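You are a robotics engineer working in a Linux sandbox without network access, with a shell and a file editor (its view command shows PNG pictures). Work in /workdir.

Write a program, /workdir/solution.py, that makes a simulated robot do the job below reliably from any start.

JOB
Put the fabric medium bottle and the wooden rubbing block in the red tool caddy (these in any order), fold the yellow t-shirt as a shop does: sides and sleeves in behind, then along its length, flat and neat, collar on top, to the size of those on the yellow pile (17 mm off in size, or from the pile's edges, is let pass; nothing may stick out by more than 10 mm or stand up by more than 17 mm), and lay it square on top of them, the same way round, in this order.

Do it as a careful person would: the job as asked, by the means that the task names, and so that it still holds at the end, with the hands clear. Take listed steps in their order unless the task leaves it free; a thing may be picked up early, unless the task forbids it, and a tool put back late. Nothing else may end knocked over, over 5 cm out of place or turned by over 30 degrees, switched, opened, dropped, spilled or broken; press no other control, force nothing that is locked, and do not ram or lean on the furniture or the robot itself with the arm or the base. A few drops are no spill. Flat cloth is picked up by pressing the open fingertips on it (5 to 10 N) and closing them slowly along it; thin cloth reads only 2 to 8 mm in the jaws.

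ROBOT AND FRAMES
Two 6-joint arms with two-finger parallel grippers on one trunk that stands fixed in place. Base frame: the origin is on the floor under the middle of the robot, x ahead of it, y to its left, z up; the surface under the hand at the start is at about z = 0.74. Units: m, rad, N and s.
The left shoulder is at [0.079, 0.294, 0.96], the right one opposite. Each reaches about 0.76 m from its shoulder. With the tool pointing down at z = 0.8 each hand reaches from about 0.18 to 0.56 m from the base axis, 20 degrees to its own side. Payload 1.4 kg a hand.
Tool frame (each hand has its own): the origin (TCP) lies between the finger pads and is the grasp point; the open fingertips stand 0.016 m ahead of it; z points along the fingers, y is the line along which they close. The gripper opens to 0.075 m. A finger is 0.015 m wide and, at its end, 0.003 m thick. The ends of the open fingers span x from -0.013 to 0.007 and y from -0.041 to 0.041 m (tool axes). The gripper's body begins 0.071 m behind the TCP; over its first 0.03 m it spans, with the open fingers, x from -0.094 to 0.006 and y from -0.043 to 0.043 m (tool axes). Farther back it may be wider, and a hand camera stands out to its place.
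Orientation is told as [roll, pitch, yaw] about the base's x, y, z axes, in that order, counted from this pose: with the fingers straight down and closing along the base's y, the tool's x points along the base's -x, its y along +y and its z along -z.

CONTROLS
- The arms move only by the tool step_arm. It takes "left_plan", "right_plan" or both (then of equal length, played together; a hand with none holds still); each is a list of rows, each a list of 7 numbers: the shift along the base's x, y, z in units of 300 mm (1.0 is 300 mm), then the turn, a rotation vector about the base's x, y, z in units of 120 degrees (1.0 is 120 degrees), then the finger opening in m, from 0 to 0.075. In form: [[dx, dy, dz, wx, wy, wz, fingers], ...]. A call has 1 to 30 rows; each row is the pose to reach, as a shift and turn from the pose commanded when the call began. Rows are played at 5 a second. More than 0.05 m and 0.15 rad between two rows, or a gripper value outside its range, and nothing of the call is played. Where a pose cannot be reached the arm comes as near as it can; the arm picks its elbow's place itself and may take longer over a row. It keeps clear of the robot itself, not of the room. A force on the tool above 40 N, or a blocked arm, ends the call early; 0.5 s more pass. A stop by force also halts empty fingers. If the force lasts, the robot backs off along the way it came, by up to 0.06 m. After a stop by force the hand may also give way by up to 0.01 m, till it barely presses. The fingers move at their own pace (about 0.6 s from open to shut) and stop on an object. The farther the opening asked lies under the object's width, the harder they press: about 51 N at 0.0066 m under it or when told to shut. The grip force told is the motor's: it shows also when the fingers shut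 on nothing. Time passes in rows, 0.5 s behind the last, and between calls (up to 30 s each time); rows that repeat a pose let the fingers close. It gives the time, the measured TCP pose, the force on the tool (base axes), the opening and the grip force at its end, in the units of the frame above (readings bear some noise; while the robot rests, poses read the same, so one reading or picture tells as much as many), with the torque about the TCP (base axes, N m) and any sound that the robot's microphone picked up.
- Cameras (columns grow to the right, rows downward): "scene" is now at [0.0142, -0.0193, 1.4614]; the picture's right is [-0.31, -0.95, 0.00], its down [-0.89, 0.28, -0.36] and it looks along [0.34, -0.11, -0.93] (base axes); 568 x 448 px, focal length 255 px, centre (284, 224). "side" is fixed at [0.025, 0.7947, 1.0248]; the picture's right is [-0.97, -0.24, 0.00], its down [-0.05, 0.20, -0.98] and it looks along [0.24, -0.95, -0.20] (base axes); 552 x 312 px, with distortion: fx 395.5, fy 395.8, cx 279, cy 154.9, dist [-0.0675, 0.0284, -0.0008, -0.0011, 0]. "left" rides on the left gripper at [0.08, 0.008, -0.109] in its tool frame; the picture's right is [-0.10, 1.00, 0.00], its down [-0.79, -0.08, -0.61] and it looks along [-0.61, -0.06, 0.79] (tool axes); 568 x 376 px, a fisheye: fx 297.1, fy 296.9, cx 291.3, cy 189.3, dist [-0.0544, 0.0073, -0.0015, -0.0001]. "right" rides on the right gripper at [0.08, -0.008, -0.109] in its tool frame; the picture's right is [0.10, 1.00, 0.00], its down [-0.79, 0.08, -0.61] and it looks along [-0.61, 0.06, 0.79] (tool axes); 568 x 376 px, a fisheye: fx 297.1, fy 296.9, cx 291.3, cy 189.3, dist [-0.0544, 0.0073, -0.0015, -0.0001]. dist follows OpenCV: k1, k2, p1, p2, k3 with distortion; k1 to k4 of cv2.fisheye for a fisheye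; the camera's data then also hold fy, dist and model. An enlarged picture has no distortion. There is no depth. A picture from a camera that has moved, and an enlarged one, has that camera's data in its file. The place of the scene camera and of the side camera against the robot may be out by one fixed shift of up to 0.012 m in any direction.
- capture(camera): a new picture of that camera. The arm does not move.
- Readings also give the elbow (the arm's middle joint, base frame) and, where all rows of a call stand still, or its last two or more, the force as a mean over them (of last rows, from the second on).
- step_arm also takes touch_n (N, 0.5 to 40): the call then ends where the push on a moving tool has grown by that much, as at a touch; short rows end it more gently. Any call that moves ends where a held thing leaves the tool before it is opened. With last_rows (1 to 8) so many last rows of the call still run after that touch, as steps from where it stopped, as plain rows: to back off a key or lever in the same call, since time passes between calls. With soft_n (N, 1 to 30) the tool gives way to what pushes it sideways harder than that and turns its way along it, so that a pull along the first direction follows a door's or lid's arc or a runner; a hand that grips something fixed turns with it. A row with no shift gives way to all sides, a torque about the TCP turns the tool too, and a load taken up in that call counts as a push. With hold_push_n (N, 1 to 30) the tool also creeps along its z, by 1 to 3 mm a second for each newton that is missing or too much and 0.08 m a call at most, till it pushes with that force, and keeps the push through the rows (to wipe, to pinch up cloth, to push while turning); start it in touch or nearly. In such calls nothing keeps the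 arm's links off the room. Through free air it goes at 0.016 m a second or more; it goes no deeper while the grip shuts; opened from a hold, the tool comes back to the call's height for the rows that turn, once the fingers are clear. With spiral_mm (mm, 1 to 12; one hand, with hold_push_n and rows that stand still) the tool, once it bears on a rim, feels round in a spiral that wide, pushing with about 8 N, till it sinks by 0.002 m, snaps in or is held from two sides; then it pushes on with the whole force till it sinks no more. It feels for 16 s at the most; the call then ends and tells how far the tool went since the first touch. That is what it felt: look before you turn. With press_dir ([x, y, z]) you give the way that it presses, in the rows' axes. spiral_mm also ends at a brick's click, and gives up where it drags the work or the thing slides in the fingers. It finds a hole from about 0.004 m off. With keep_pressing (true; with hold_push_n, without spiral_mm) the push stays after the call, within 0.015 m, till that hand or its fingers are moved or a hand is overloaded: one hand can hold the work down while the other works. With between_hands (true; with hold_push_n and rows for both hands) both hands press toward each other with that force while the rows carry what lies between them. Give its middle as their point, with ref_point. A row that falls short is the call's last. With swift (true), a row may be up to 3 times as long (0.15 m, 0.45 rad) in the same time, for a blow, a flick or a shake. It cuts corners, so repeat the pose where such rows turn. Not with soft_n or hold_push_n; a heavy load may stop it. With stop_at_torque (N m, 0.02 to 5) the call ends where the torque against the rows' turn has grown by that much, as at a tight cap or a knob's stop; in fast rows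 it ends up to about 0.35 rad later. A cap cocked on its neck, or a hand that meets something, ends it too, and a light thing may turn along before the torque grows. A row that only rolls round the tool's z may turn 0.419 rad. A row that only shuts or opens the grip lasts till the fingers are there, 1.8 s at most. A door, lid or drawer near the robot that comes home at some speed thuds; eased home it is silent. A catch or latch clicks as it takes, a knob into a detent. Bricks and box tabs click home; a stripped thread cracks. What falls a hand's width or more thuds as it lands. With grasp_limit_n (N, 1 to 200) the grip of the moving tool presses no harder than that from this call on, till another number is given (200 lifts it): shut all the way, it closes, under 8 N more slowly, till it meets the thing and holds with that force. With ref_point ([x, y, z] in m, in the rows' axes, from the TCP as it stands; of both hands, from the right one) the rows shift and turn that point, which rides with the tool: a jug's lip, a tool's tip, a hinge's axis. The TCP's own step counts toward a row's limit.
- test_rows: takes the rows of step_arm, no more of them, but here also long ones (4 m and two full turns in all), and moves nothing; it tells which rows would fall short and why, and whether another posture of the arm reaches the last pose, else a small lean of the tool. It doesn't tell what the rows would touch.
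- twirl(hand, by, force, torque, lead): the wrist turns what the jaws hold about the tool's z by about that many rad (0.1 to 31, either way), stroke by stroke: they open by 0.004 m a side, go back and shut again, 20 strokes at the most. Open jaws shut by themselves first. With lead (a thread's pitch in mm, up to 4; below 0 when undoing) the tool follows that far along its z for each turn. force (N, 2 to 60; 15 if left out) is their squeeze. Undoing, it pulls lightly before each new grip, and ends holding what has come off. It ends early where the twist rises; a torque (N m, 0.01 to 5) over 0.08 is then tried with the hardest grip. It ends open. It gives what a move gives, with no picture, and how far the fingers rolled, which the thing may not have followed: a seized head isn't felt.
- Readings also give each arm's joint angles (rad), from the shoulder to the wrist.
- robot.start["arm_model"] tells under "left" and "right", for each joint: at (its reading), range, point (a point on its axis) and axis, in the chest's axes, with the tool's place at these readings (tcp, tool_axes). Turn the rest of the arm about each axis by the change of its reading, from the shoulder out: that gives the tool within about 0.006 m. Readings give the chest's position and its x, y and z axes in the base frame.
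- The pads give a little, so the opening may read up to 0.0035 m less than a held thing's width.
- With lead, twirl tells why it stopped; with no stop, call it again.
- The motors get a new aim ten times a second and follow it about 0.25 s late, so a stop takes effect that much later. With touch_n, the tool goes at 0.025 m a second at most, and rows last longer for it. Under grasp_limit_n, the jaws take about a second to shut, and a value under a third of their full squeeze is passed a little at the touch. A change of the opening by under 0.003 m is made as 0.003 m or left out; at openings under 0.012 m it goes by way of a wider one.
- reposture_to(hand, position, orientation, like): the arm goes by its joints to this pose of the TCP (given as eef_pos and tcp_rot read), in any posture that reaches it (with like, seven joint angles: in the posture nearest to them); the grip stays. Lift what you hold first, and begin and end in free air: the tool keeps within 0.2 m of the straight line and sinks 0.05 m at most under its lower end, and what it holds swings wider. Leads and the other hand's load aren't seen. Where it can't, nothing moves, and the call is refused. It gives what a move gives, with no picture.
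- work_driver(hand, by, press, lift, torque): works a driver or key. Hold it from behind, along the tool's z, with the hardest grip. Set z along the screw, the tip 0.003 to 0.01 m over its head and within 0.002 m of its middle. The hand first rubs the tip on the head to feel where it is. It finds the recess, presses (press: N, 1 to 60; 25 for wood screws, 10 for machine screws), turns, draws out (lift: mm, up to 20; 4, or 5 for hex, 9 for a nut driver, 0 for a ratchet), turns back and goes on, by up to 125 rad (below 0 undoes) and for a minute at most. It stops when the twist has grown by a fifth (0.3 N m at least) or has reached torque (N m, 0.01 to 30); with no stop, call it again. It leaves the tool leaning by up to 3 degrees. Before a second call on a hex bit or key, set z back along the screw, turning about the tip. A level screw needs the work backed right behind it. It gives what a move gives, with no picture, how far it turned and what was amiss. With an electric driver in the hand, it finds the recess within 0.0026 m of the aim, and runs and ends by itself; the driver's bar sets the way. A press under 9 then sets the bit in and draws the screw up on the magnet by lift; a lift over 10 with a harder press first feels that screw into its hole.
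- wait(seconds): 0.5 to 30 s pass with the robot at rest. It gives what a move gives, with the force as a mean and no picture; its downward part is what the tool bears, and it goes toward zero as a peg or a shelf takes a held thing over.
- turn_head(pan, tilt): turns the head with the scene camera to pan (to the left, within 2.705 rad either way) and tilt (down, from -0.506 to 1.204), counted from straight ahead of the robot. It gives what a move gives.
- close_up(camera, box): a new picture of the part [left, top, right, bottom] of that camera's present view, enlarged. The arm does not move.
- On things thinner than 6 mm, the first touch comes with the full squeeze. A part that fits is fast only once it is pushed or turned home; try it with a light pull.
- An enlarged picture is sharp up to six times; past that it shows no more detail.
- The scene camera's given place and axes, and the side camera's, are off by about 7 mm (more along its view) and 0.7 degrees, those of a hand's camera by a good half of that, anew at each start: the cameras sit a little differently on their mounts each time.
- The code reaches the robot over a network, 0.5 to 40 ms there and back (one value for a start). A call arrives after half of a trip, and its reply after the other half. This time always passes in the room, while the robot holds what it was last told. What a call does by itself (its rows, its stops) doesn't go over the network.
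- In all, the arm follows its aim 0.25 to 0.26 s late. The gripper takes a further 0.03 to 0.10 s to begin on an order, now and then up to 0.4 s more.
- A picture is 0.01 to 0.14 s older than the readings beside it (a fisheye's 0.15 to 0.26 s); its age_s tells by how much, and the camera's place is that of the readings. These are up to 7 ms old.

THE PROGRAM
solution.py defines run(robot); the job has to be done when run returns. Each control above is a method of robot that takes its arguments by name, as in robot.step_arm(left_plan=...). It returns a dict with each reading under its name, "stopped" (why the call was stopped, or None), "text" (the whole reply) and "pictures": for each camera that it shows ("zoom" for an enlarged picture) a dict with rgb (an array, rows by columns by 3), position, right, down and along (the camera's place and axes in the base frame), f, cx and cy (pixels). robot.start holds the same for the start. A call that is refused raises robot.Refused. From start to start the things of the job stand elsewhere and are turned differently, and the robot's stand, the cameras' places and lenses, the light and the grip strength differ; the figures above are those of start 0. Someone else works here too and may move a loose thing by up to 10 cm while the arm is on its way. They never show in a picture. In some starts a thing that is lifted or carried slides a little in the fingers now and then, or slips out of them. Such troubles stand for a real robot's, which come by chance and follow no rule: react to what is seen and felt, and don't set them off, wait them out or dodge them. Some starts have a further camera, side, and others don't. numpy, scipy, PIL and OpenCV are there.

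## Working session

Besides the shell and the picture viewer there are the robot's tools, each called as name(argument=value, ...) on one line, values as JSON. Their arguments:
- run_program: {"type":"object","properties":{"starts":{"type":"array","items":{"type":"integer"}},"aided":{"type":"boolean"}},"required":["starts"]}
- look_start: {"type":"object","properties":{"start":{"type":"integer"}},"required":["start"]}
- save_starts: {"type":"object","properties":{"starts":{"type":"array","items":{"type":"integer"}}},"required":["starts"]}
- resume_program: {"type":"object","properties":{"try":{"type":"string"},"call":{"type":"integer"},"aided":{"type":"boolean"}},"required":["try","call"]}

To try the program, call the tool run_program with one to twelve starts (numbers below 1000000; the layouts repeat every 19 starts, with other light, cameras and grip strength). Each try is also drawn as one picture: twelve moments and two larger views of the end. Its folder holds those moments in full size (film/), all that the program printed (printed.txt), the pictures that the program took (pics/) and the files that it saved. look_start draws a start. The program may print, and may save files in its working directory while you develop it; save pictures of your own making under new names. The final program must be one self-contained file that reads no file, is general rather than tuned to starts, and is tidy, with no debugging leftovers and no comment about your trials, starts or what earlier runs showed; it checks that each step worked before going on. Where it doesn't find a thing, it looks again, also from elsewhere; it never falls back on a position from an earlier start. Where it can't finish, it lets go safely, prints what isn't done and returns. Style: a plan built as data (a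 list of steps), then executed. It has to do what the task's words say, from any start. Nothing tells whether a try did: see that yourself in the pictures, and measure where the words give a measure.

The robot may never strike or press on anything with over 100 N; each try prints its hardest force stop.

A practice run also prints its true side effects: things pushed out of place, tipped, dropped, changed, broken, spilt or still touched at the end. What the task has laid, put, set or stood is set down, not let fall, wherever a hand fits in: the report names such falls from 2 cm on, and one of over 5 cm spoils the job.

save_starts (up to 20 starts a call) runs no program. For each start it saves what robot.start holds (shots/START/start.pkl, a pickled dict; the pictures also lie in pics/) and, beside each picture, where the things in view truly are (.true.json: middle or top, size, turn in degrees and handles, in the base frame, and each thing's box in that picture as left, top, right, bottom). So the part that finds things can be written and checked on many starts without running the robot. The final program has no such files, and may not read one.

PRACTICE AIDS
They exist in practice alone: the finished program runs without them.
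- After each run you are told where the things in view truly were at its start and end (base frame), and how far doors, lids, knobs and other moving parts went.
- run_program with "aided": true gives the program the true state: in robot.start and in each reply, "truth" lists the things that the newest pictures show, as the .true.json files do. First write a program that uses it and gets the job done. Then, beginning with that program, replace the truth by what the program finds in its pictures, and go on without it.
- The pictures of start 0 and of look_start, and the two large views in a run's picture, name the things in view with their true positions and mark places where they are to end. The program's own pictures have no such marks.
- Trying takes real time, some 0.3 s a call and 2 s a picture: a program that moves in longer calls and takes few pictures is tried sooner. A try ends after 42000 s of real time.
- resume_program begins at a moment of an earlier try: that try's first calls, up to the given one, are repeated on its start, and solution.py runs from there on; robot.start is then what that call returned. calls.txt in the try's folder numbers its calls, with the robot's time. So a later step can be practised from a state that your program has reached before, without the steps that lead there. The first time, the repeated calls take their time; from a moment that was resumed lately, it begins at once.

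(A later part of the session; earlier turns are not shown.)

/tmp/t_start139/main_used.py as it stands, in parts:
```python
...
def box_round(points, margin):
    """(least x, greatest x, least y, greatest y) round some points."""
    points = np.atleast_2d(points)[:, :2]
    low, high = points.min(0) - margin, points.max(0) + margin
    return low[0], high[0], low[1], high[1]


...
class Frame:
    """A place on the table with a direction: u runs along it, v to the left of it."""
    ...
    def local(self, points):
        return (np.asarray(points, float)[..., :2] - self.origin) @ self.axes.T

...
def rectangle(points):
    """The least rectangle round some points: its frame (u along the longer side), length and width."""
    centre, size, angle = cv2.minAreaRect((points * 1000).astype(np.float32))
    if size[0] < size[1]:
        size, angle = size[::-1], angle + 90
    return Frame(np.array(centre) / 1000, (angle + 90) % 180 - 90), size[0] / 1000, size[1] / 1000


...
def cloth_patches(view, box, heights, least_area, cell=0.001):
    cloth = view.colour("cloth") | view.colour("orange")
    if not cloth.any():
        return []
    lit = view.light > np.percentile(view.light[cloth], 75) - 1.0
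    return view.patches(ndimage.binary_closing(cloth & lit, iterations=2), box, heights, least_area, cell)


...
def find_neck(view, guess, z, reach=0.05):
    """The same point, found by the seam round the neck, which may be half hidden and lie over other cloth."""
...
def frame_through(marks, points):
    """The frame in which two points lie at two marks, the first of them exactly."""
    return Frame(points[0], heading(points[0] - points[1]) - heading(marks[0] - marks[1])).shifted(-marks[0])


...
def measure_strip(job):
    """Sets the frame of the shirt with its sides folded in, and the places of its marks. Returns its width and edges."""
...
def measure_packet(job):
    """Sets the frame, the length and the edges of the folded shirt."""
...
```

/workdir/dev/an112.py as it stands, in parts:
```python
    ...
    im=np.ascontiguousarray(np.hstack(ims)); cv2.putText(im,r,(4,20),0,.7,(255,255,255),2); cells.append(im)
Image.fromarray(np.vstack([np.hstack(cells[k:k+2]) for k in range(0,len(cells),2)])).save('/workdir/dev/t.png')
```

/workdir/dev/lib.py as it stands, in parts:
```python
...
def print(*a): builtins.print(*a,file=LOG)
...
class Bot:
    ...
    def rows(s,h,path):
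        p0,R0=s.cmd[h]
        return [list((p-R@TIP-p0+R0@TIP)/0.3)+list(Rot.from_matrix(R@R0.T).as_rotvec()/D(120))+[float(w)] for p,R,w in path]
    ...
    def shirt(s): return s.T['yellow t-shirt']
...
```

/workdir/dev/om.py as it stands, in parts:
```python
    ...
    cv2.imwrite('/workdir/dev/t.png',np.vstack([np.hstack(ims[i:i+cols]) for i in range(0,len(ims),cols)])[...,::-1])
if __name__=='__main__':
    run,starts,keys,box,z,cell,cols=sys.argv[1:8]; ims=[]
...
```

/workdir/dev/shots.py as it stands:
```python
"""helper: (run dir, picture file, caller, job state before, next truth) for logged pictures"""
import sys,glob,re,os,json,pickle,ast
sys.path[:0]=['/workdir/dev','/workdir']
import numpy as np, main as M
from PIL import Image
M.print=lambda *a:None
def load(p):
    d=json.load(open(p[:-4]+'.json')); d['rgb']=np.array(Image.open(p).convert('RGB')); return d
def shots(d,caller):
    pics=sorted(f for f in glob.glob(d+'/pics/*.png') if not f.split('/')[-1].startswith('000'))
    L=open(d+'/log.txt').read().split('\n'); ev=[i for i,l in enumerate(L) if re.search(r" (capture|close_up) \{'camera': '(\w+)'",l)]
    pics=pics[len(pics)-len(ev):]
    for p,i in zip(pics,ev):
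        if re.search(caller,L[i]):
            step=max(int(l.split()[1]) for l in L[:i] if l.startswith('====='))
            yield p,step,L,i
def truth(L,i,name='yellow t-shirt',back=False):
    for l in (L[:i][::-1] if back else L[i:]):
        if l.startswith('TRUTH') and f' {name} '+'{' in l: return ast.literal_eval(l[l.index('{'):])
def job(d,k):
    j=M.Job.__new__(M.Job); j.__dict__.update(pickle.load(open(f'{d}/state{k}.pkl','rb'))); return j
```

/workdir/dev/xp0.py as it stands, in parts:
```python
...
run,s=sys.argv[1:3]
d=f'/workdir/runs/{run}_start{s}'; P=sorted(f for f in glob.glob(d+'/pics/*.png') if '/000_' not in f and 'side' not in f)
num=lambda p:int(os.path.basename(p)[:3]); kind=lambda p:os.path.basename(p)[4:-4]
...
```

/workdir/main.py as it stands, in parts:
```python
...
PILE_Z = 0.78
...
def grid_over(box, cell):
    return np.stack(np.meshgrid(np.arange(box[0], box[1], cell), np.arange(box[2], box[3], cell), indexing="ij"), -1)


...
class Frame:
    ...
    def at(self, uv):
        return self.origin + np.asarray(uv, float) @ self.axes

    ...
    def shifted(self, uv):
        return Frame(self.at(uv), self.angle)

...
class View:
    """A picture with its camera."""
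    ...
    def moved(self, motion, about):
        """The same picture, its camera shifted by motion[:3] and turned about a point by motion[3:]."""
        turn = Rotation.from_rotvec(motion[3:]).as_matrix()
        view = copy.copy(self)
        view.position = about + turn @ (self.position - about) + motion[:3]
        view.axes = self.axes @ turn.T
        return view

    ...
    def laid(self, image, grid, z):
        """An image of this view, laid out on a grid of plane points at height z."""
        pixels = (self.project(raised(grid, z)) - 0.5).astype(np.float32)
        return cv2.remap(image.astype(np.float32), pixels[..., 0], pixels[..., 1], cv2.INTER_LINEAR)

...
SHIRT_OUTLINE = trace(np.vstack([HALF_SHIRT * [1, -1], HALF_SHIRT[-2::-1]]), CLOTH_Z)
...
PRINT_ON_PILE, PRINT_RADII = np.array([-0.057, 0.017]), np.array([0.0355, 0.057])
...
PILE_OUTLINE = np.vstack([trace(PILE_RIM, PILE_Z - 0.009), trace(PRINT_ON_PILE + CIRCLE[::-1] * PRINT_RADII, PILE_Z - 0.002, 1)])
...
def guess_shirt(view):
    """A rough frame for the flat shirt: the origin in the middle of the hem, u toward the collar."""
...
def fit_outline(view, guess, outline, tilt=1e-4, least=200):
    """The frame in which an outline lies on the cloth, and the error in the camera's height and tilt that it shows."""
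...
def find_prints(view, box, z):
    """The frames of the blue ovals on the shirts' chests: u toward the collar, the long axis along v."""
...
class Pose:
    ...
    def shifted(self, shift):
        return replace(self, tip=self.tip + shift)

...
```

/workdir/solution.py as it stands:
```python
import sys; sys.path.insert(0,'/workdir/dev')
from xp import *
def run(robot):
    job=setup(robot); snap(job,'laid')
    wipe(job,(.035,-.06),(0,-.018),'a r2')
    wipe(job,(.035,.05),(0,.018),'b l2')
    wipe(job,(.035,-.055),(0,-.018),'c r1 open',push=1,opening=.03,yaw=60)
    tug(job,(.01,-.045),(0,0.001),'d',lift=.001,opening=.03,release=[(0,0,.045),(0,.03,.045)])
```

resume_program(try="044_start139", call=247, aided=true)

```text
start 139: the program ran to its end; ended at 361 s after 82 calls; force stops 0; side effects: tee pile was pushed out of place; picture: runs/049_start139/film.png
truly, at the start (base frame, m): fabric medium bottle middle [0.325, 0.129, 0.79], turned -53.0 degrees; tool caddy top [0.398, 0.245, 0.744], turned -90.0 degrees; wooden rubbing block middle [0.465, 0.129, 0.757], turned -59.0 degrees; yellow t-shirt middle [0.474, -0.14, 0.742], its own corners (two of the hem, then the upper outer ends) [[0.243, 0.027, 0.742], [0.243, -0.306, 0.742], [0.589, -0.392, 0.743], [0.589, 0.112, 0.743]], the middle of its top edge [0.677, -0.14, 0.742], 100% lying open; red tool caddy middle [0.398, 0.245, 0.76], turned -90.0 degrees
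truly, at the end (base frame, m): fabric medium bottle middle [0.353, 0.263, 0.794], turned -10.0 degrees; tool caddy top [0.398, 0.245, 0.744], turned -90.0 degrees; wooden rubbing block middle [0.44, 0.242, 0.761], turned -80.0 degrees; yellow t-shirt middle [0.338, -0.107, 0.793], its own corners (two of the hem, then the upper outer ends) [[0.445, -0.082, 0.791], [0.423, -0.159, 0.79], [0.383, -0.049, 0.791], [0.368, -0.164, 0.797]], the middle of its top edge [0.447, -0.117, 0.785], 27% lying open; red tool caddy middle [0.398, 0.245, 0.76], turned -90.0 degrees
laid: u -123 107 v -114 92 top 0.816 mid [0.335, -0.103, 0.793] neck [0.447, -0.1] hem [[0.444, -0.079], [0.422, -0.154]] pile [0.357, -0.099, 0.771]
a r2 from [ 0.037 -0.058] 0.797 to [ 0.038 -0.076] 0.793 [3.3 6.9 3.7]
a r2: u -119 109 v -118 92 top 0.815 mid [0.337, -0.108, 0.793] neck [0.447, -0.114] hem [[0.445, -0.083], [0.422, -0.16]] pile [0.357, -0.099, 0.771]
b l2 from [0.036 0.054] 0.799 to [0.036 0.069] 0.798 [-5.5 -5.5  3.4]
b l2: u -121 113 v -117 92 top 0.815 mid [0.338, -0.105, 0.792] neck [0.451, -0.106] hem [[0.445, -0.082], [0.422, -0.159]] pile [0.357, -0.099, 0.771]
c r1 open from [ 0.037 -0.053] 0.813 to [ 0.037 -0.072] 0.81 [5.8 3.4 0.3]
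c r1 open: u -121 113 v -117 92 top 0.815 mid [0.338, -0.105, 0.792] neck [0.451, -0.106] hem [[0.445, -0.082], [0.422, -0.159]] pile [0.357, -0.099, 0.771]
d touch z 0.796 w 0.0035
d: u -122 112 v -116 92 top 0.815 mid [0.338, -0.107, 0.793] neck [0.447, -0.117] hem [[0.445, -0.082], [0.423, -0.159]] pile [0.357, -0.099, 0.771]
```

View /workdir/runs/049_start139/xp.png

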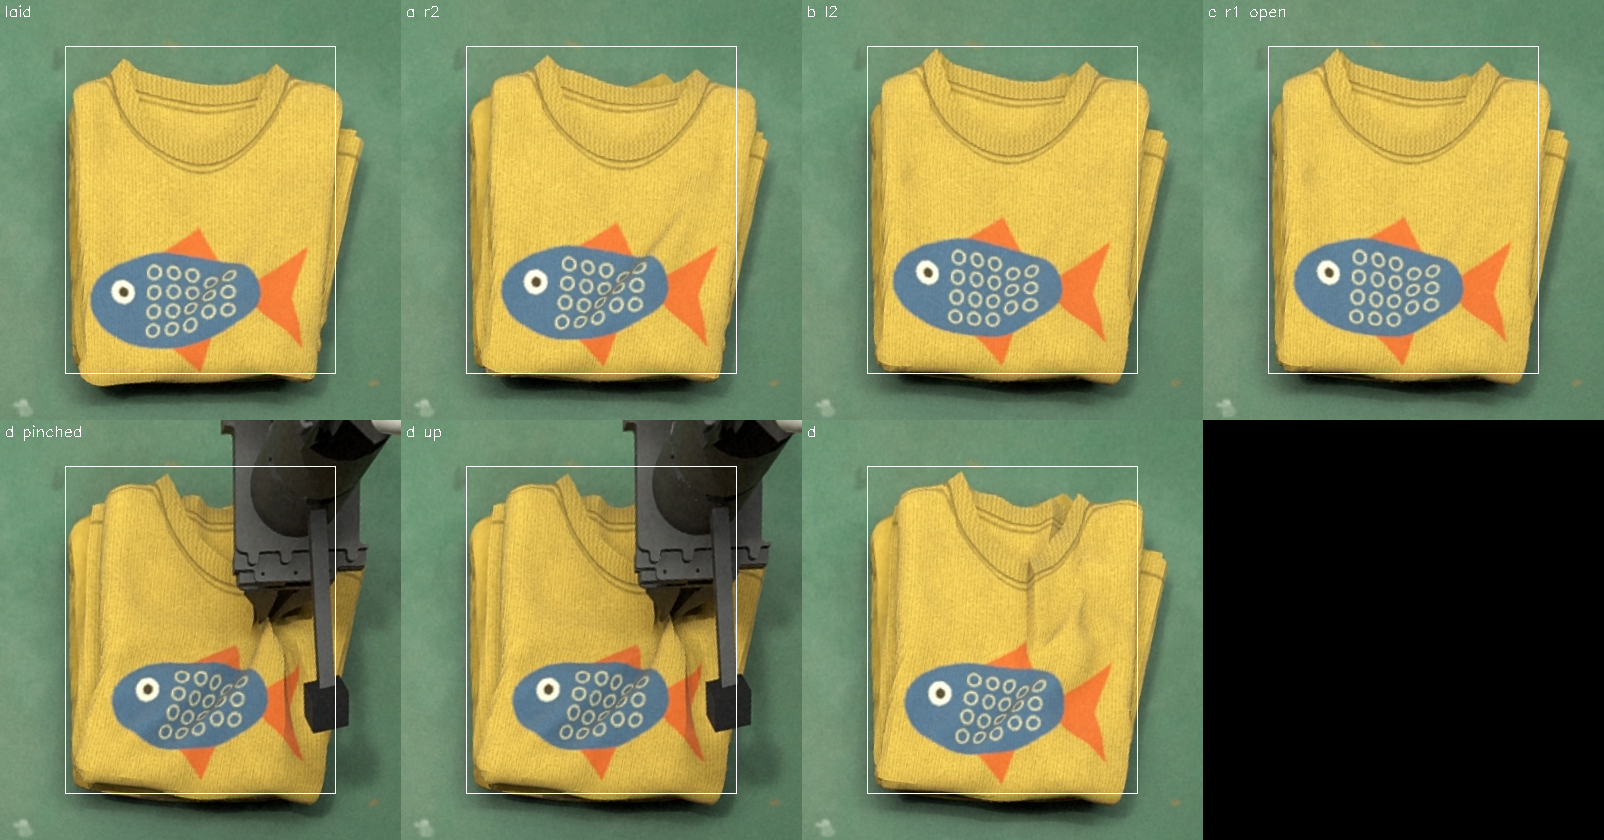

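```bash
cd /workdir; cp dev/sol044_final.py solution.py
```

```text
(no output)
```

```bash
cd /workdir; cat src/b_view.py; sed -n 1,112p src/c_find.py
```

```text
# ---------------------------------------------------------------- pictures

# Each colour is a test on log(red / green) and log(green / blue), balanced on the green table top.
TABLE_COLOUR = (-0.28, 0.28)
COLOURS = {
    "table": lambda red, yellow: (red < -0.11) & (yellow > 0.08) & (yellow < 0.55),
    "cool": lambda red, yellow: (red < -0.08) & (yellow < 0.55),
    "cloth": lambda red, yellow: (red > -0.1) & (yellow > 0.54) & (yellow - red > 0.42),
    "orange": lambda red, yellow: (red > 0.3) & (yellow > 0.45),
    "print": lambda red, yellow: (red < 0.12) & (yellow < 0.28),
    "blue": lambda red, yellow: (red < 0) & (yellow < -0.05),
    "caddy": lambda red, yellow: (red > 0.55) & (yellow > -0.05) & (yellow < 0.55),
    "cap": lambda red, yellow: (red > 0.22) & (yellow < -0.04),
    "wood": lambda red, yellow: (red > 0.04) & (red < 0.55) & (yellow > 0.24) & (yellow < 0.66) & (abs(yellow - red - 0.26) < 0.26),
}


def down_to(rise, rays):
    """How far some rays have gone in the plane when they have risen by so much."""
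    return rays[..., :2] * rise / np.minimum(rays[..., 2:], -1e-3)


class View:
    """A picture with its camera."""

    def __init__(self, picture):
        self.position = np.array(picture["position"], float)
        self.axes = np.array([picture[name] for name in ("right", "down", "along")], float)
        self.focal = np.array([picture["f"], picture.get("fy", picture["f"])], float)
        self.centre = np.array([picture["cx"], picture["cy"]], float)
        self.fisheye = picture["dist"] if picture.get("model") == "fisheye" else None
        logs = np.log(cv2.GaussianBlur(np.asarray(picture["rgb"], np.float32), (0, 0), 0.9) + 4)
        self.light = logs.mean(2)
        self.redness = logs[..., 0] - logs[..., 1]
        self.yellowness = logs[..., 1] - logs[..., 2]
        table = self.colour("table")
        if table.mean() > 0.02:
            self.redness += TABLE_COLOUR[0] - np.median(self.redness[table])
            self.yellowness += TABLE_COLOUR[1] - np.median(self.yellowness[table])
        overexposed = logs[..., 0] > np.log(252)
        self.redness[overexposed] = np.maximum(self.redness[overexposed], 0.1)

    def moved(self, motion, about):
        """The same picture, its camera shifted by motion[:3] and turned about a point by motion[3:]."""
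        turn = Rotation.from_rotvec(motion[3:]).as_matrix()
        view = copy.copy(self)
        view.position = about + turn @ (self.position - about) + motion[:3]
        view.axes = self.axes @ turn.T
        return view

    def _lens(self, angle):
        return angle * (1 + sum(k * angle ** (2 * i + 2) for i, k in enumerate(self.fisheye)))

    def project(self, points):
        seen = (np.asarray(points, float) - self.position) @ self.axes.T
        if self.fisheye is None:
            return self.centre + self.focal * seen[..., :2] / np.maximum(seen[..., 2:], 1e-4)
        radius = np.linalg.norm(seen[..., :2], axis=-1, keepdims=True) + 1e-12
        angle = np.minimum(np.arctan2(radius, seen[..., 2:]), 1.6)
        return self.centre + self.focal * seen[..., :2] / radius * self._lens(angle)

    def rays(self, pixels):
        """The directions in which some pixels look."""
        rays = (pixels - self.centre) / self.focal
        if self.fisheye is None:
            return raised(rays, 1.0) @ self.axes
        radius = np.linalg.norm(rays, axis=-1, keepdims=True) + 1e-12
        angles = np.linspace(0, 1.6, 400)
        angle = np.interp(radius, self._lens(angles), angles)
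        return np.concatenate([rays / radius * np.sin(angle), np.cos(angle)], -1) @ self.axes

    def ground(self, pixels, z):
        """Where the rays of some pixels meet the level z."""
        return self.position[:2] + down_to(z - self.position[2], self.rays(pixels))

    def sample(self, image, points):
        """What an image of this view holds at some points in space."""
        columns, rows = self.project(points).astype(int).T
        return image.take(np.ravel_multi_index((rows, columns), image.shape, mode="clip"))

    def colour(self, name):
        """The pixels of one of the COLOURS."""
        return COLOURS[name](self.redness, self.yellowness) & (self.light > np.log(24))

    def laid(self, image, grid, z):
        """An image of this view, laid out on a grid of plane points at height z."""
        pixels = (self.project(raised(grid, z)) - 0.5).astype(np.float32)
        return cv2.remap(image.astype(np.float32), pixels[..., 0], pixels[..., 1], cv2.INTER_LINEAR)

    def patches(self, mask, box, heights, least_area, cell=0.001):
        """Connected sets of plane points that show on the mask at all the heights, the largest first."""
        grid = grid_over(box, cell)
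        hit = np.all([self.laid(mask, grid, z) > 0.5 for z in heights], 0)
        hit = ndimage.binary_opening(ndimage.binary_fill_holes(hit), iterations=2)
        labels, _ = ndimage.label(hit)
        areas = np.bincount(labels.ravel())[1:] * cell ** 2
        return [grid[labels == k + 1] for k in np.argsort(-areas) if areas[k] >= least_area]

    def cloth_edges(self):
        """Where the yellow cloth meets the green table or the blue print: rows of a pixel and the way into the cloth."""
        yellow = ndimage.binary_erosion(self.colour("cloth") & (self.light > np.log(45)), iterations=2)
        if not yellow.any():
            return np.zeros((0, 4))
        warmth = self.redness + self.yellowness
        level = warmth - np.median(warmth[yellow]) + 0.5
        cool = ndimage.binary_erosion(self.colour("cool"))
        near = ndimage.maximum_filter(yellow, 13) & ndimage.maximum_filter(cool, 33)
        inward = normed(np.stack(np.gradient(cv2.GaussianBlur(level, (0, 0), 1.5))[::-1], -1))
        here, found = level[:-1, :-1], []
        for step, there in (((1, 0), level[:-1, 1:]), ((0, 1), level[1:, :-1])):
            rows, columns = np.nonzero((here * there < 0) & near[:-1, :-1])
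            part = here[rows, columns] / (here[rows, columns] - there[rows, columns])
            found.append(np.hstack([np.stack([columns, rows], -1) + 0.5 + np.outer(part, step), inward[rows, columns]]))
        return np.concatenate(found)

    def outline(self, edges, z):
        """Edges of the picture as an outline at height z."""
        points = self.ground(edges[:, :2], z)
        along = self.ground(edges[:, :2] + edges[:, :1:-1] * [-1, 1], z) - points
        return np.hstack([raised(points, z), normed(along)[:, ::-1] * [-1, 1]])

    def fingertip(self, guess, reach=36):
        """The pixel at the top of the dark finger that stands up near a guess."""
        left, top = (guess - reach).astype(int)
        light = np.exp(self.light[top:top + 3 * reach, left:left + 2 * reach])
        dark = np.percentile(light, 6)
        labels, _ = ndimage.label(light < dark + 0.45 * (np.percentile(light[:reach // 2], 25) - dark))
        rows, columns = np.nonzero(labels == np.bincount(labels[-1], minlength=2)[1:].argmax() + 1)
        return np.array([left + columns[rows < rows.min() + 3].mean(), top + rows.min()]) + 0.5 if len(rows) else guess


def camera_shift(view, fingertips):
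    """How far a hand's camera sits from its given place, to judge by its two fingertips; None if they are unclear."""
    expected = view.project(fingertips)
    misses = (np.array([view.fingertip(pixel) for pixel in expected]) - expected).ravel()
    slopes = np.stack([(view.project(fingertips - nudge) - expected).ravel() / 0.001 for nudge in np.eye(3) * 0.001], 1)
    shift = np.linalg.solve(slopes.T @ slopes + np.eye(3) / 0.005 ** 2, slopes.T @ misses)
    return shift if np.abs(misses - slopes @ shift).max() < 2 and np.linalg.norm(shift) < 0.025 else None


@dataclass(frozen=True)
class Fit:
    """A motion of a camera that lays an outline on the edges that it shows; `knowledge` is the inverse of its covariance."""
    motion: np.ndarray
    knowledge: np.ndarray
    matched: int
    cost: float


def rough_motions(view, edges, outline, about, doubt):
    """Of many likely motions of a camera, the few that bring most edge pixels near an outline."""
    spread = np.sqrt(np.diag(doubt))
    if spread.max() < 0.019:
        return []
    motions = np.random.default_rng(0).uniform(-3, 3, (1500, 6)) * np.where(spread > 0.019, spread, 0)
    turns = Rotation.from_rotvec(motions[:, 3:]).as_matrix()
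    places = (about + turns @ (view.position - about) + motions[:, :3])[:, None]
    rises, edges = outline[:, 2].mean() - places[..., 2:], edges[::1 + len(edges) // 150]
    runs = down_to(rises, view.rays(edges[:, :2]) @ turns.transpose(0, 2, 1))
    inward = np.broadcast_to(view.outline(edges, CLOTH_Z)[:, 3:], runs.shape)
    gaps, _ = cKDTree(outline[:, [0, 1, 3, 4]] * [1, 1, 0.01, 0.01]).query(
        np.dstack([places[..., :2] + runs, 0.01 * inward]), distance_upper_bound=0.06)
    angles = gaps / np.hypot(np.linalg.norm(runs, axis=2), rises[..., 0])
    costs = np.minimum(angles / 0.05, 1).mean(1) + 0.004 * np.square(motions / spread).sum(1)
    return motions[costs.argsort()[:4]]


def refined(motion, view, edges, outline, about, doubt, noise):
    """The best fit near a given motion."""
    prior, onward = np.linalg.inv(doubt), raised(outline[:, :2:-1] * [0.001, -0.001], 0.0)
    for slack in (14, 10, 7, 7, 5, 5, 3.5, 3.5, 2.5, 2.5):
        now = view.moved(motion, about)
        pixels = now.project(outline[:, :3])
        normals = normed(now.project(outline[:, :3] + onward) - pixels)[:, ::-1] * [1, -1]
        gaps, nearest = cKDTree(np.hstack([pixels, 10 * normals])).query(edges * [1, 1, 10, 10])
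        points, pixels, normals = outline[nearest, :3], pixels[nearest], normals[nearest]
        misses = ((edges[:, :2] - pixels) * normals).sum(1)
        gaps = np.maximum(abs(misses), gaps - 4)
        slopes = np.stack([((view.moved(motion + nudge, about).project(points) - pixels) * normals).sum(1) / 1e-4
                           for nudge in np.eye(6) * 1e-4], 1)
        weights = (noise * np.hypot(1, 0.0027 * slopes[:, 2]) * (1 + (gaps / slack) ** 2)) ** -2
        knowledge = slopes.T @ (slopes * weights[:, None])
        motion = motion + np.linalg.solve(knowledge + prior, slopes.T @ (weights * misses) - prior @ motion)
    return Fit(motion, knowledge, 2 * int((gaps < 2.5).sum()), np.minimum(gaps / 5, 1).sum() + 2 * motion @ prior @ motion)


def register(view, outline, about, doubt, noise=3.0):
    """The best fit of an outline. doubt is the covariance of the camera's motion, noise that of an edge, in pixels."""
    edges = view.cloth_edges()[::2]
    if len(edges) < 20:
        return Fit(np.zeros(6), np.zeros((6, 6)), 0, np.inf)
    return min((refined(start, view, edges, outline, about, doubt, noise)
                for start in (np.zeros(6), *rough_motions(view, edges, outline, about, doubt))), key=lambda fit: fit.cost)


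def chart(view, box, z):
    """The cloth edges that a view shows inside a box, as an outline at height z."""
    outline = view.outline(view.cloth_edges(), z)
    outline = outline[(outline[:, :2] > box[::2]).all(1) & (outline[:, :2] < box[1::2]).all(1)]
    return outline[np.unique(np.round(outline[:, :2] / 0.0015), axis=0, return_index=True)[1]]

# ---------------------------------------------------------------- finding things

# The left half of the flat shirt: u from the hem to the collar, v from the middle line.
HALF_SHIRT = np.array([(0, 0), (0, 0.1665), (0.2605, 0.1665), (0.2463, 0.2037), (0.336, 0.26), (0.345, 0.255),
                       (0.398, 0.1645), (0.4263, 0.0943), (0.4364, 0.0683), (0.4496, 0.0544),
                       (0.438, 0.035), (0.434, 0)])
SHIRT_OUTLINE = trace(np.vstack([HALF_SHIRT * [1, -1], HALF_SHIRT[-2::-1]]), CLOTH_Z)
SHIRT_LENGTH, SHIRT_MIDDLE, PRINT_ON_SHIRT = 0.45, np.array([0.227, 0.0]), np.array([0.276, 0.017])
PRINT_FROM_COLLAR = PRINT_ON_SHIRT - (SHIRT_LENGTH, 0)

# A shirt of the pile, from its middle: its four sides and the oval of its print.
FOLDED_LENGTH, FOLDED_WIDTH = 0.227, 0.184
PRINT_ON_PILE, PRINT_RADII = np.array([-0.057, 0.017]), np.array([0.0355, 0.057])
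CIRCLE = unit(np.arange(0, 360, 2)).T
# What the cameras see of the pile against the table: its right side and its collar; and its print.
PILE_RIM = [(-0.09, -0.087), (-0.07, -0.09), (-0.01, -0.094), (0.087, -0.091), (0.0914, -0.085), (0.099, -0.058),
            (0.109, -0.044), (0.102, -0.025), (0.0974, 0.002), (0.102, 0.035), (0.1095, 0.053), (0.103, 0.06)]
PILE_OUTLINE = np.vstack([trace(PILE_RIM, PILE_Z - 0.009), trace(PRINT_ON_PILE + CIRCLE[::-1] * PRINT_RADII, PILE_Z - 0.002, 1)])
# The seam round the front of the neck, from the point between the collar's tips.
NECK_SEAM = 0.061 * unit(np.arange(104, 257, 2)).T - (0.0075, 0)

CADDY_SIZE, CADDY_HEIGHT = np.array([0.19, 0.13]), 0.04


def cloth_patches(view, box, heights, least_area, cell=0.001):
    cloth = view.colour("cloth") | view.colour("orange")
    if not cloth.any():
        return []
    lit = view.light > np.percentile(view.light[cloth], 75) - 1.0
    return view.patches(ndimage.binary_closing(cloth & lit, iterations=2), box, heights, least_area, cell)


def guess_shirt(view):
    """A rough frame for the flat shirt: the origin in the middle of the hem, u toward the collar."""
    patches = cloth_patches(view, TABLE_AREA, [CLOTH_Z], 0.12, cell=0.003)
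    if not patches:
        return None
    edges = cKDTree(chart(view, box_round(patches[0], 0.02), CLOTH_Z)[:, :2])
    frames = [Frame(patches[0].mean(0), angle).shifted(-SHIRT_MIDDLE) for angle in range(-180, 180, 4)]
    return min(frames, key=lambda frame: np.minimum(edges.query(frame.at(SHIRT_OUTLINE[::4, :2]))[0], 0.03).mean())


def fit_outline(view, guess, outline, tilt=1e-4, least=200):
    """The frame in which an outline lies on the cloth, and the error in the camera's height and tilt that it shows."""
    fit = register(view, guess.place(outline), view.position, np.diag([0.03, 0.03, tilt, tilt, tilt, 0.1]) ** 2)
    if fit.matched < least:
        return None
    turn, foot = -np.degrees(fit.motion[5]), view.position[:2]
    frame = Frame(Frame(foot, turn).at(guess.origin - foot - fit.motion[:2]), guess.angle + turn)
    return frame, fit.motion * [0, 0, 1, 1, 1, 0]


def find_prints(view, box, z):
    """The frames of the blue ovals on the shirts' chests: u toward the collar, the long axis along v."""
    on_cloth = ndimage.binary_fill_holes(view.colour("cloth") | view.colour("orange") | view.colour("blue"))
    for oval in view.patches(ndimage.binary_closing(view.colour("print") & on_cloth, iterations=2), box, [z], 0.004):
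        spreads, axes = np.linalg.eigh(np.cov(oval.T))
        if 2 * np.sqrt(spreads[1]) < 1.3 * PRINT_RADII[1]:
            yield Frame(oval.mean(0), (heading(axes[:, 0]) + 90) % 180 - 90)


def find_collar(view, guess, z):
    """The point between the collar's tips, which lie on the table near the origin of a frame."""
    patches = cloth_patches(view, box_round(guess.origin, 0.13), [z], 0.002)
    if not patches:
        raise Trouble("the collar is not in view")
    points = np.vstack(patches)
    for _ in range(2):
        u, v = guess.local(points).T
        tips = [points[np.where((abs(side * v - 0.055) < 0.028) & (u < 0.07), u, -1).argmax()] for side in (1, -1)]
        guess = Frame(np.mean(tips, 0), guess.angle)
    return guess.origin


def find_neck(view, guess, z, reach=0.05):
    """The same point, found by the seam round the neck, which may be half hidden and lie over other cloth."""
    grid = guess.at(grid_over(box_round([0, 0], reach + 0.08), 0.001))
    light = cv2.GaussianBlur(view.laid(view.light, grid, z), (0, 0), 0.7)
    cloth = ndimage.binary_erosion(view.laid(view.colour("cloth"), grid, z) > 0.5, iterations=4)
    seams = np.minimum(cv2.morphologyEx(light, cv2.MORPH_BLACKHAT, np.ones((5, 5))), 0.1) * cloth
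    seams = cv2.GaussianBlur(seams, (0, 0), 1.8) - cv2.GaussianBlur(seams, (0, 0), 5)
    votes = np.mean([np.roll(seams, -shift, (0, 1)) for shift in np.round(NECK_SEAM * 1000).astype(int)], 0)[80:-80, 80:-80]
    print("votes", votes.max())  # DEV
    return grid[80:-80, 80:-80].reshape(-1, 2)[votes.argmax()] if votes.max() > 0.005 else None


def find_caddy(view, box):
    for patch in view.patches(ndimage.binary_closing(view.colour("caddy"), iterations=3), box,
                              [TABLE_Z + 0.008, TABLE_Z + CADDY_HEIGHT - 0.002], 0.008, cell=0.002):
        frame, *size = rectangle(patch)
        if np.abs(size - CADDY_SIZE).max() < 0.028:
            return frame
    return None


def find_bottle(view, box):
    """The frame of the standing bottle, found by its cap, the brightest pink patch."""
    caps = [patch for patch in view.patches(view.colour("cap"), box, [TABLE_Z + 0.094, TABLE_Z + 0.1], 0.00015)
            if rectangle(patch)[1] < 0.04]
    caps.sort(key=lambda patch: view.sample(view.light, raised(patch, TABLE_Z + 0.1)).mean())
    return Frame(caps[-1].mean(0), 0.0) if caps else None


def find_block(view, box):
    """The frame of the block, u along its length."""
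    wood = ndimage.binary_closing(view.colour("wood") & ~view.colour("cloth"), iterations=2)
    for patch in view.patches(wood, box, [TABLE_Z + 0.024, TABLE_Z + 0.034], 0.0015):
        frame, length, width = rectangle(patch)
        if 0.05 < length < 0.09 and 0.02 < width < 0.058:
            return frame
    return None
```

```bash
cd /workdir/dev; cat > un5.py <<'EOF'
"""un5.py RUN starts : the packet on the table, during the climb, and laid (rectified in the pile's frame)"""
from shots import *
from main import *
import main as M
from builtins import print
import cv2, types
M.print=lambda *a:None
num=lambda p:int(os.path.basename(p)[:3]); kind=lambda p:os.path.basename(p)[4:-4]
def case(run,s):
    d=f'/workdir/runs/{run}_start{s}'; P=sorted(f for f in glob.glob(d+'/pics/*.png') if '/000_' not in f and 'side' not in f)
    v0=View(load(P[0])); g=guess_shirt(v0); err=fit_outline(View(load(P[1])),g,SHIRT_OUTLINE,tilt=.02)[1]
    V=lambda p:(lambda v:v.moved(err,v.position))(View(load(p)))
    k=next(i for i in range(8,len(P)-2) if [kind(p) for p in P[i:i+3]]==['zoom','left','right'] and num(P[i+2])==num(P[i+1])+1)
    last=max(i for i,p in enumerate(P) if kind(p) in('left','right')); a=max(i for i in range(last) if kind(P[i])=='zoom')
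    va=V(P[a]); ov=min(find_prints(va,(.2,.5,-.3,.05),PILE_Z),key=lambda o:o.origin[0]); pile=fit_outline(va,ov.shifted(-PRINT_ON_PILE),PILE_OUTLINE)[0]
    return P,V,k,a,last,pile
if __name__=='__main__':
    run,starts=sys.argv[1:3]; rows=[]
    for s in starts.split(','):
        P,V,k,a,last,pile=case(run,s); cells=[]; print(s,[num(p) for p in P[a-2:]])
        for i in [a]+list(range(last+2,last+8)):
            c=.0012; vb=V(P[i]); rgb=load(P[i])['rgb']; f=pile.shifted((.17 if i==a else .07,0))
            grid=f.at(grid_over((-.2,.2,-.14,.14),c)); im=np.dstack([vb.laid(rgb[...,j],grid,.77) for j in range(3)]).astype(np.uint8)
            im=np.ascontiguousarray(im[::-1,::-1]); cv2.putText(im,f'{s} {num(P[i])}',(4,16),0,.5,(255,255,255),1); cells.append(im)
        rows.append(np.hstack(cells))
    Image.fromarray(np.vstack(rows)).save('/workdir/dev/t.png')
EOF
python3 un5.py 044 134,139,140,143
```

```text
134 [232, 247, 248, 252, 253, 260, 261, 268, 271, 274, 277, 278, 281, 291, 321, 349, 350, 365, 382, 400]
139 [211, 229, 230, 234, 235, 241, 242, 250, 251, 258, 261, 264, 267, 268, 271, 281, 305, 332, 333, 349, 367, 384]
140 [194, 211, 212, 216, 217, 224, 225, 231, 235, 238, 241, 242, 245, 255, 280, 281, 297, 314, 330]
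143 [192, 208, 209, 213, 214, 221, 222, 228, 232, 235, 238, 239, 242, 252, 303, 332, 333, 351, 367, 384]
```

View /workdir/dev/t.png

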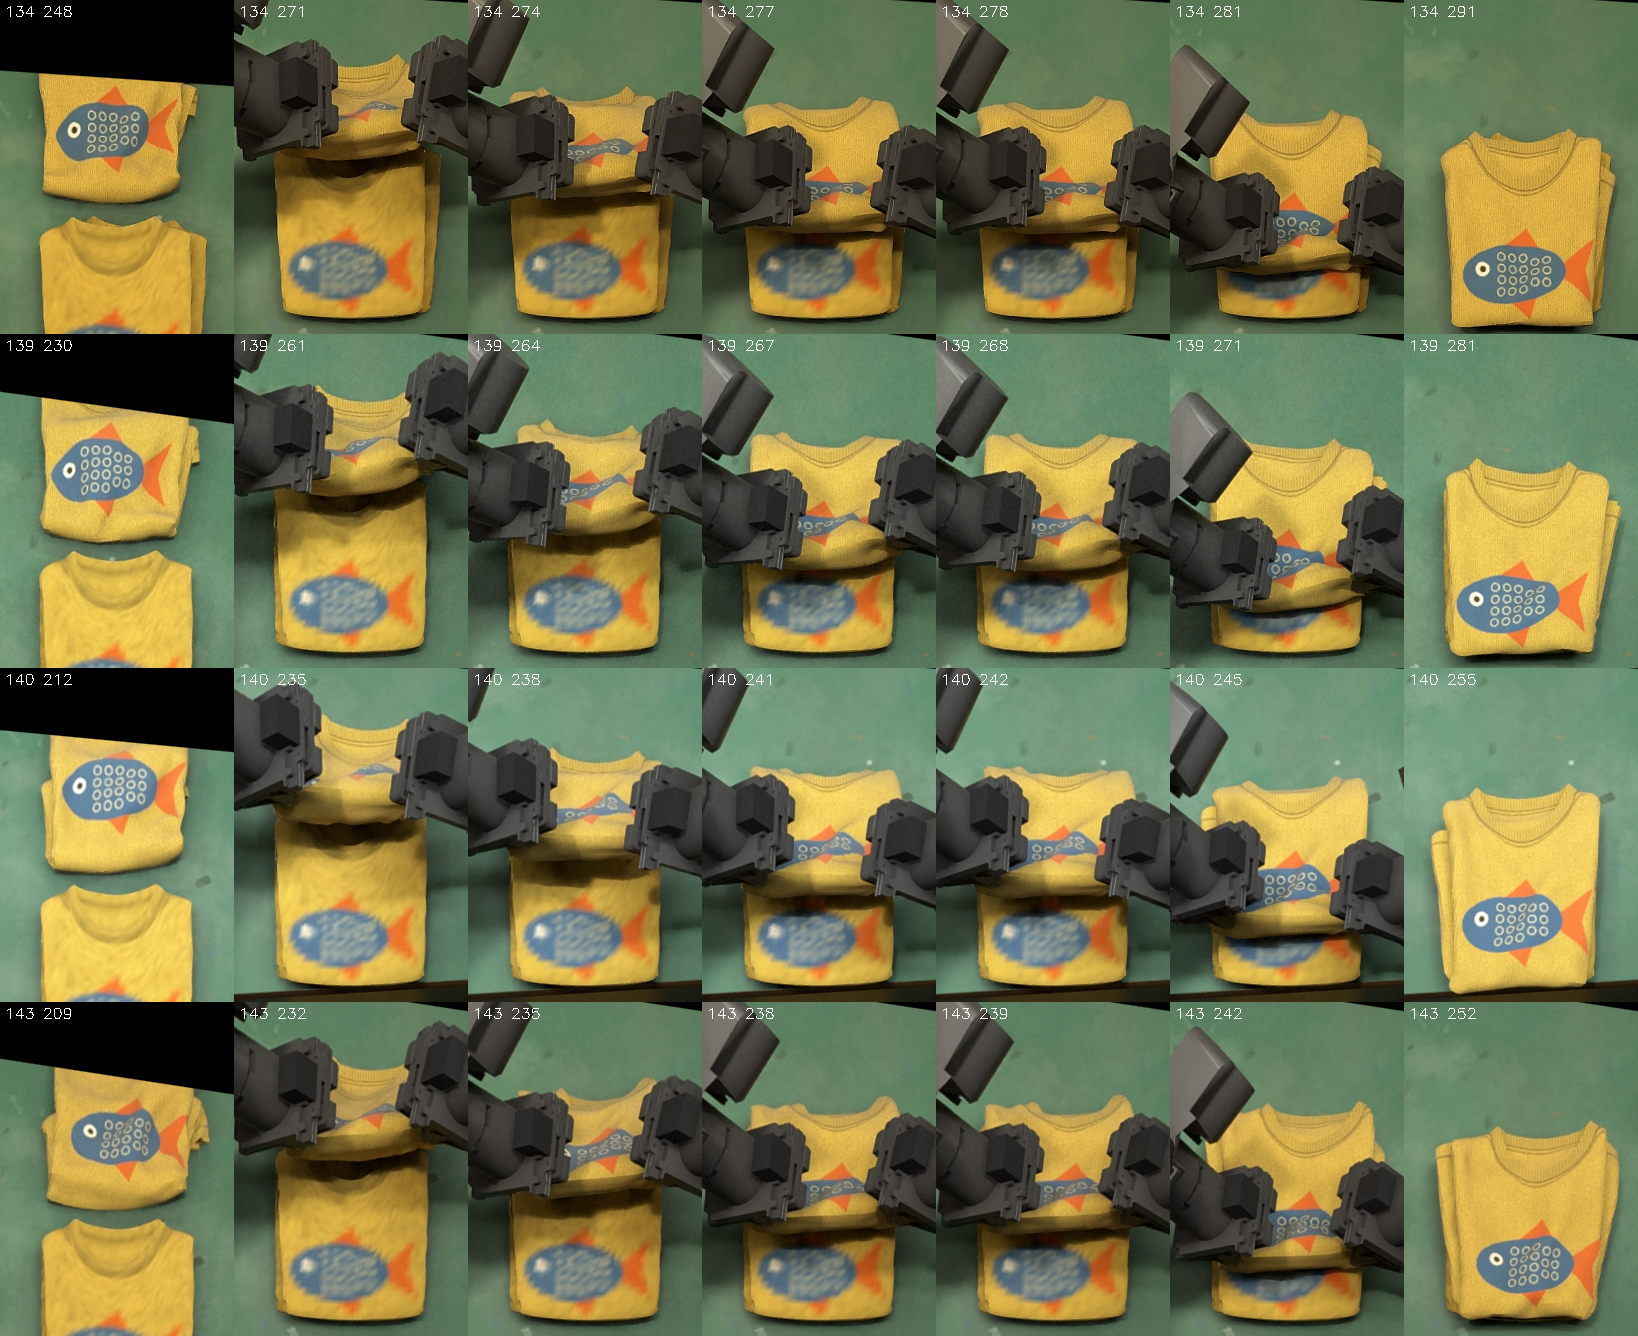

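```bash
cd /workdir/dev; ls -d ../runs/04[0-4]_* | tr '\n' ' '; cat > un6.py <<'EOF'
"""un6.py RUN:starts ... : wedges on the table and when laid"""
from un5 import *
import pickle
out=[]
for arg in sys.argv[1:]:
  run,starts=arg.split(':')
  for s in starts.split(','):
   try:
    P,V,k,a,last,pile=case(run,s)
    vs=V(P[k]); pts=cloth_patches(vs,(.2,.9,-.3,.05),[CLOTH_Z+.0044],.045)[0]
    job=types.SimpleNamespace(shirt=rectangle(pts)[0].shifted((.225,0)),look=lambda box:vs)
    measure_strip(job); strip=job.shirt.local(pts); marks=job.marks
    # the last view of the packet before the pile is fetched
    tab=None
    for i in range(a-1,k,-1):
        if kind(P[i])!='zoom': continue
        v=V(P[i]); pp=cloth_patches(v,(.42,.85,-.3,.05),[CLOTH_Z+.0104],.025)
        pp=[p for p in pp if p[:,0].max()>.68 and p[:,0].min()>.44]
        if not pp: continue
        try:
            job.shirt=Frame(np.array([pp[0][:,0].max(),pp[0][:,1].mean()]),2.); job.look=lambda box:v; measure_packet(job)
        except Trouble: continue
        if .17<job.packet_length<.27: tab=(P[i],v,job.shirt,job.shirt.local(pp[0])); break
    j=next(i for i in range(last+3,len(P)) if num(P[i])==num(P[i-1])+1)+2
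    vb=V(P[j]); box=box_round(pile.origin,.19); o=next(find_prints(vb,box,.806)); nk=find_neck(vb,Frame(o.origin,pile.angle).shifted(-PRINT_FROM_COLLAR),.798)
    f=frame_through(marks,np.array([nk,o.origin])); laid=f.local(cloth_patches(vb,box,[.79],.02)[0])
    ex=lambda p,lo=-.15,hi=-.02:np.array([np.max(sd*p[(p[:,0]>lo)&(p[:,0]<hi),1]) for sd in(1,-1)])*1000
    h=ex(strip); print(run,s,'half',h.round(),'hem',ex(strip,-.44,-.35).round(),'table',(ex(tab[3])-h).round(),'laid',(ex(laid)-h).round(),'pile sides',(ex(f.local(pile.at([(.06,.0945),(.06,-.0945)])),-1,1)-h).round(),'collar',(pile.local(nk)*1000).round())
    out.append(dict(run=run,s=s,pile=pile,marks=marks,strip=strip,tab=tab[0::2],laid=(P[j],f),h=h,err=fit_outline(View(load(P[1])),guess_shirt(View(load(P[0]))),SHIRT_OUTLINE,tilt=.02)[1]))
   except Exception as e: print(run,s,'x',repr(e))
pickle.dump(out,open('un6.pkl','wb'))
EOF
time python3 un6.py 044:134,138,139,140,141,143 043:109,114,116,118,126,131
```

```text
../runs/040_start49 ../runs/040_start60 ../runs/040_start66 ../runs/040_start74 ../runs/040_start78 ../runs/040_start80 ../runs/041_start49 ../runs/041_start60 ../runs/041_start66 ../runs/041_start74 ../runs/041_start78 ../runs/041_start80 ../runs/042_start32 ../runs/042_start34 ../runs/042_start37 ../runs/042_start60 ../runs/042_start66 ../runs/042_start78 ../runs/043_start109 ../runs/043_start114 ../runs/043_start116 ../runs/043_start118 ../runs/043_start126 ../runs/043_start131 ../runs/044_start134 ../runs/044_start138 ../runs/044_start139 ../runs/044_start140 ../runs/044_start141 ../runs/044_start143 044 134 half [92. 86.] hem [86. 84.] table [ 1. 19.] laid [ 5. 19.] pile sides [6. 5.] collar [99. -1.]
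044 138 half [90. 87.] hem [81. 80.] table [2. 8.] laid [7. 8.] pile sides [4. 8.] collar [105.  -3.]
044 139 half [90. 88.] hem [86. 84.] table [ 1. 17.] laid [ 5. 24.] pile sides [7. 5.] collar [102.   1.]
044 140 half [86. 85.] hem [86. 86.] table [11. -3.] laid [21.  4.] pile sides [9. 8.] collar [117.   1.]
044 141 half [91. 89.] hem [87. 85.] table [2. 3.] laid [12.  9.] pile sides [14. -5.] collar [ 91. -11.]
044 143 half [91. 84.] hem [88. 92.] table [ 3. 26.] laid [ 9. 28.] pile sides [ 3. 10.] collar [110. -18.]
043 109 half [97. 86.] hem [82. 77.] table [-10.  15.] laid [ 1. 18.] pile sides [-0.  6.] collar [105. -22.]
043 114 half [88. 83.] hem [81. 78.] table [-2.  6.] laid [8. 9.] pile sides [9. 9.] collar [104. -10.]
043 116 half [93. 87.] hem [82. 80.] table [ 5. -4.] laid [13.  1.] pile sides [1. 9.] collar [113.  -2.]
043 118 half [88. 82.] hem [82. 79.] table [2. 8.] laid [ 9. 18.] pile sides [-2. 21.] collar [110.   9.]
043 126 half [92. 88.] hem [83. 80.] table [3. 4.] laid [13. 10.] pile sides [13. -5.] collar [113. -18.]
043 131 x IndexError('list index out of range')
real	0m48.029s
user	0m47.753s
sys	0m0.465s
```

```bash
cd /workdir/dev; cat > un7.py <<'EOF'
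from un5 import *
import pickle
C=pickle.load(open('un6.pkl','rb')); cells=[]
for c in C:
    v=View(load(c['laid'][0])); v=v.moved(c['err'],v.position); f=c['laid'][1]; rgb=load(c['laid'][0])['rgb']; cell=.0007
    grid=f.at(grid_over((-.17,.01,-.135,.135),cell)); im=np.dstack([v.laid(rgb[...,j],grid,.797) for j in range(3)]).astype(np.uint8)
    L=cv2.GaussianBlur(v.laid(v.light,grid,.797),(0,0),sigmaX=1.,sigmaY=5); bh=cv2.morphologyEx(L,cv2.MORPH_BLACKHAT,np.ones((1,13)))
    b=np.repeat(np.clip(bh*1500,0,255).astype(np.uint8)[...,None],3,2)[80:210]
    for sd,h in zip((1,-1),c['h']):
        x=int((sd*h/1000+.135)/cell); im[150:160,x]=(255,0,0); b[70:80,x]=(255,0,0)
    im=np.ascontiguousarray(np.vstack([b,im])[::-1,::-1]); cv2.putText(im,c['s'],(4,16),0,.6,(255,255,255),2); cells.append(im)
cells+=[cells[0]*0]*(-len(cells)%4)
Image.fromarray(np.vstack([np.hstack(cells[k:k+4]) for k in range(0,len(cells),4)])).save('/workdir/dev/t.png')
EOF
python3 un7.py
```

```text
(no output)
```

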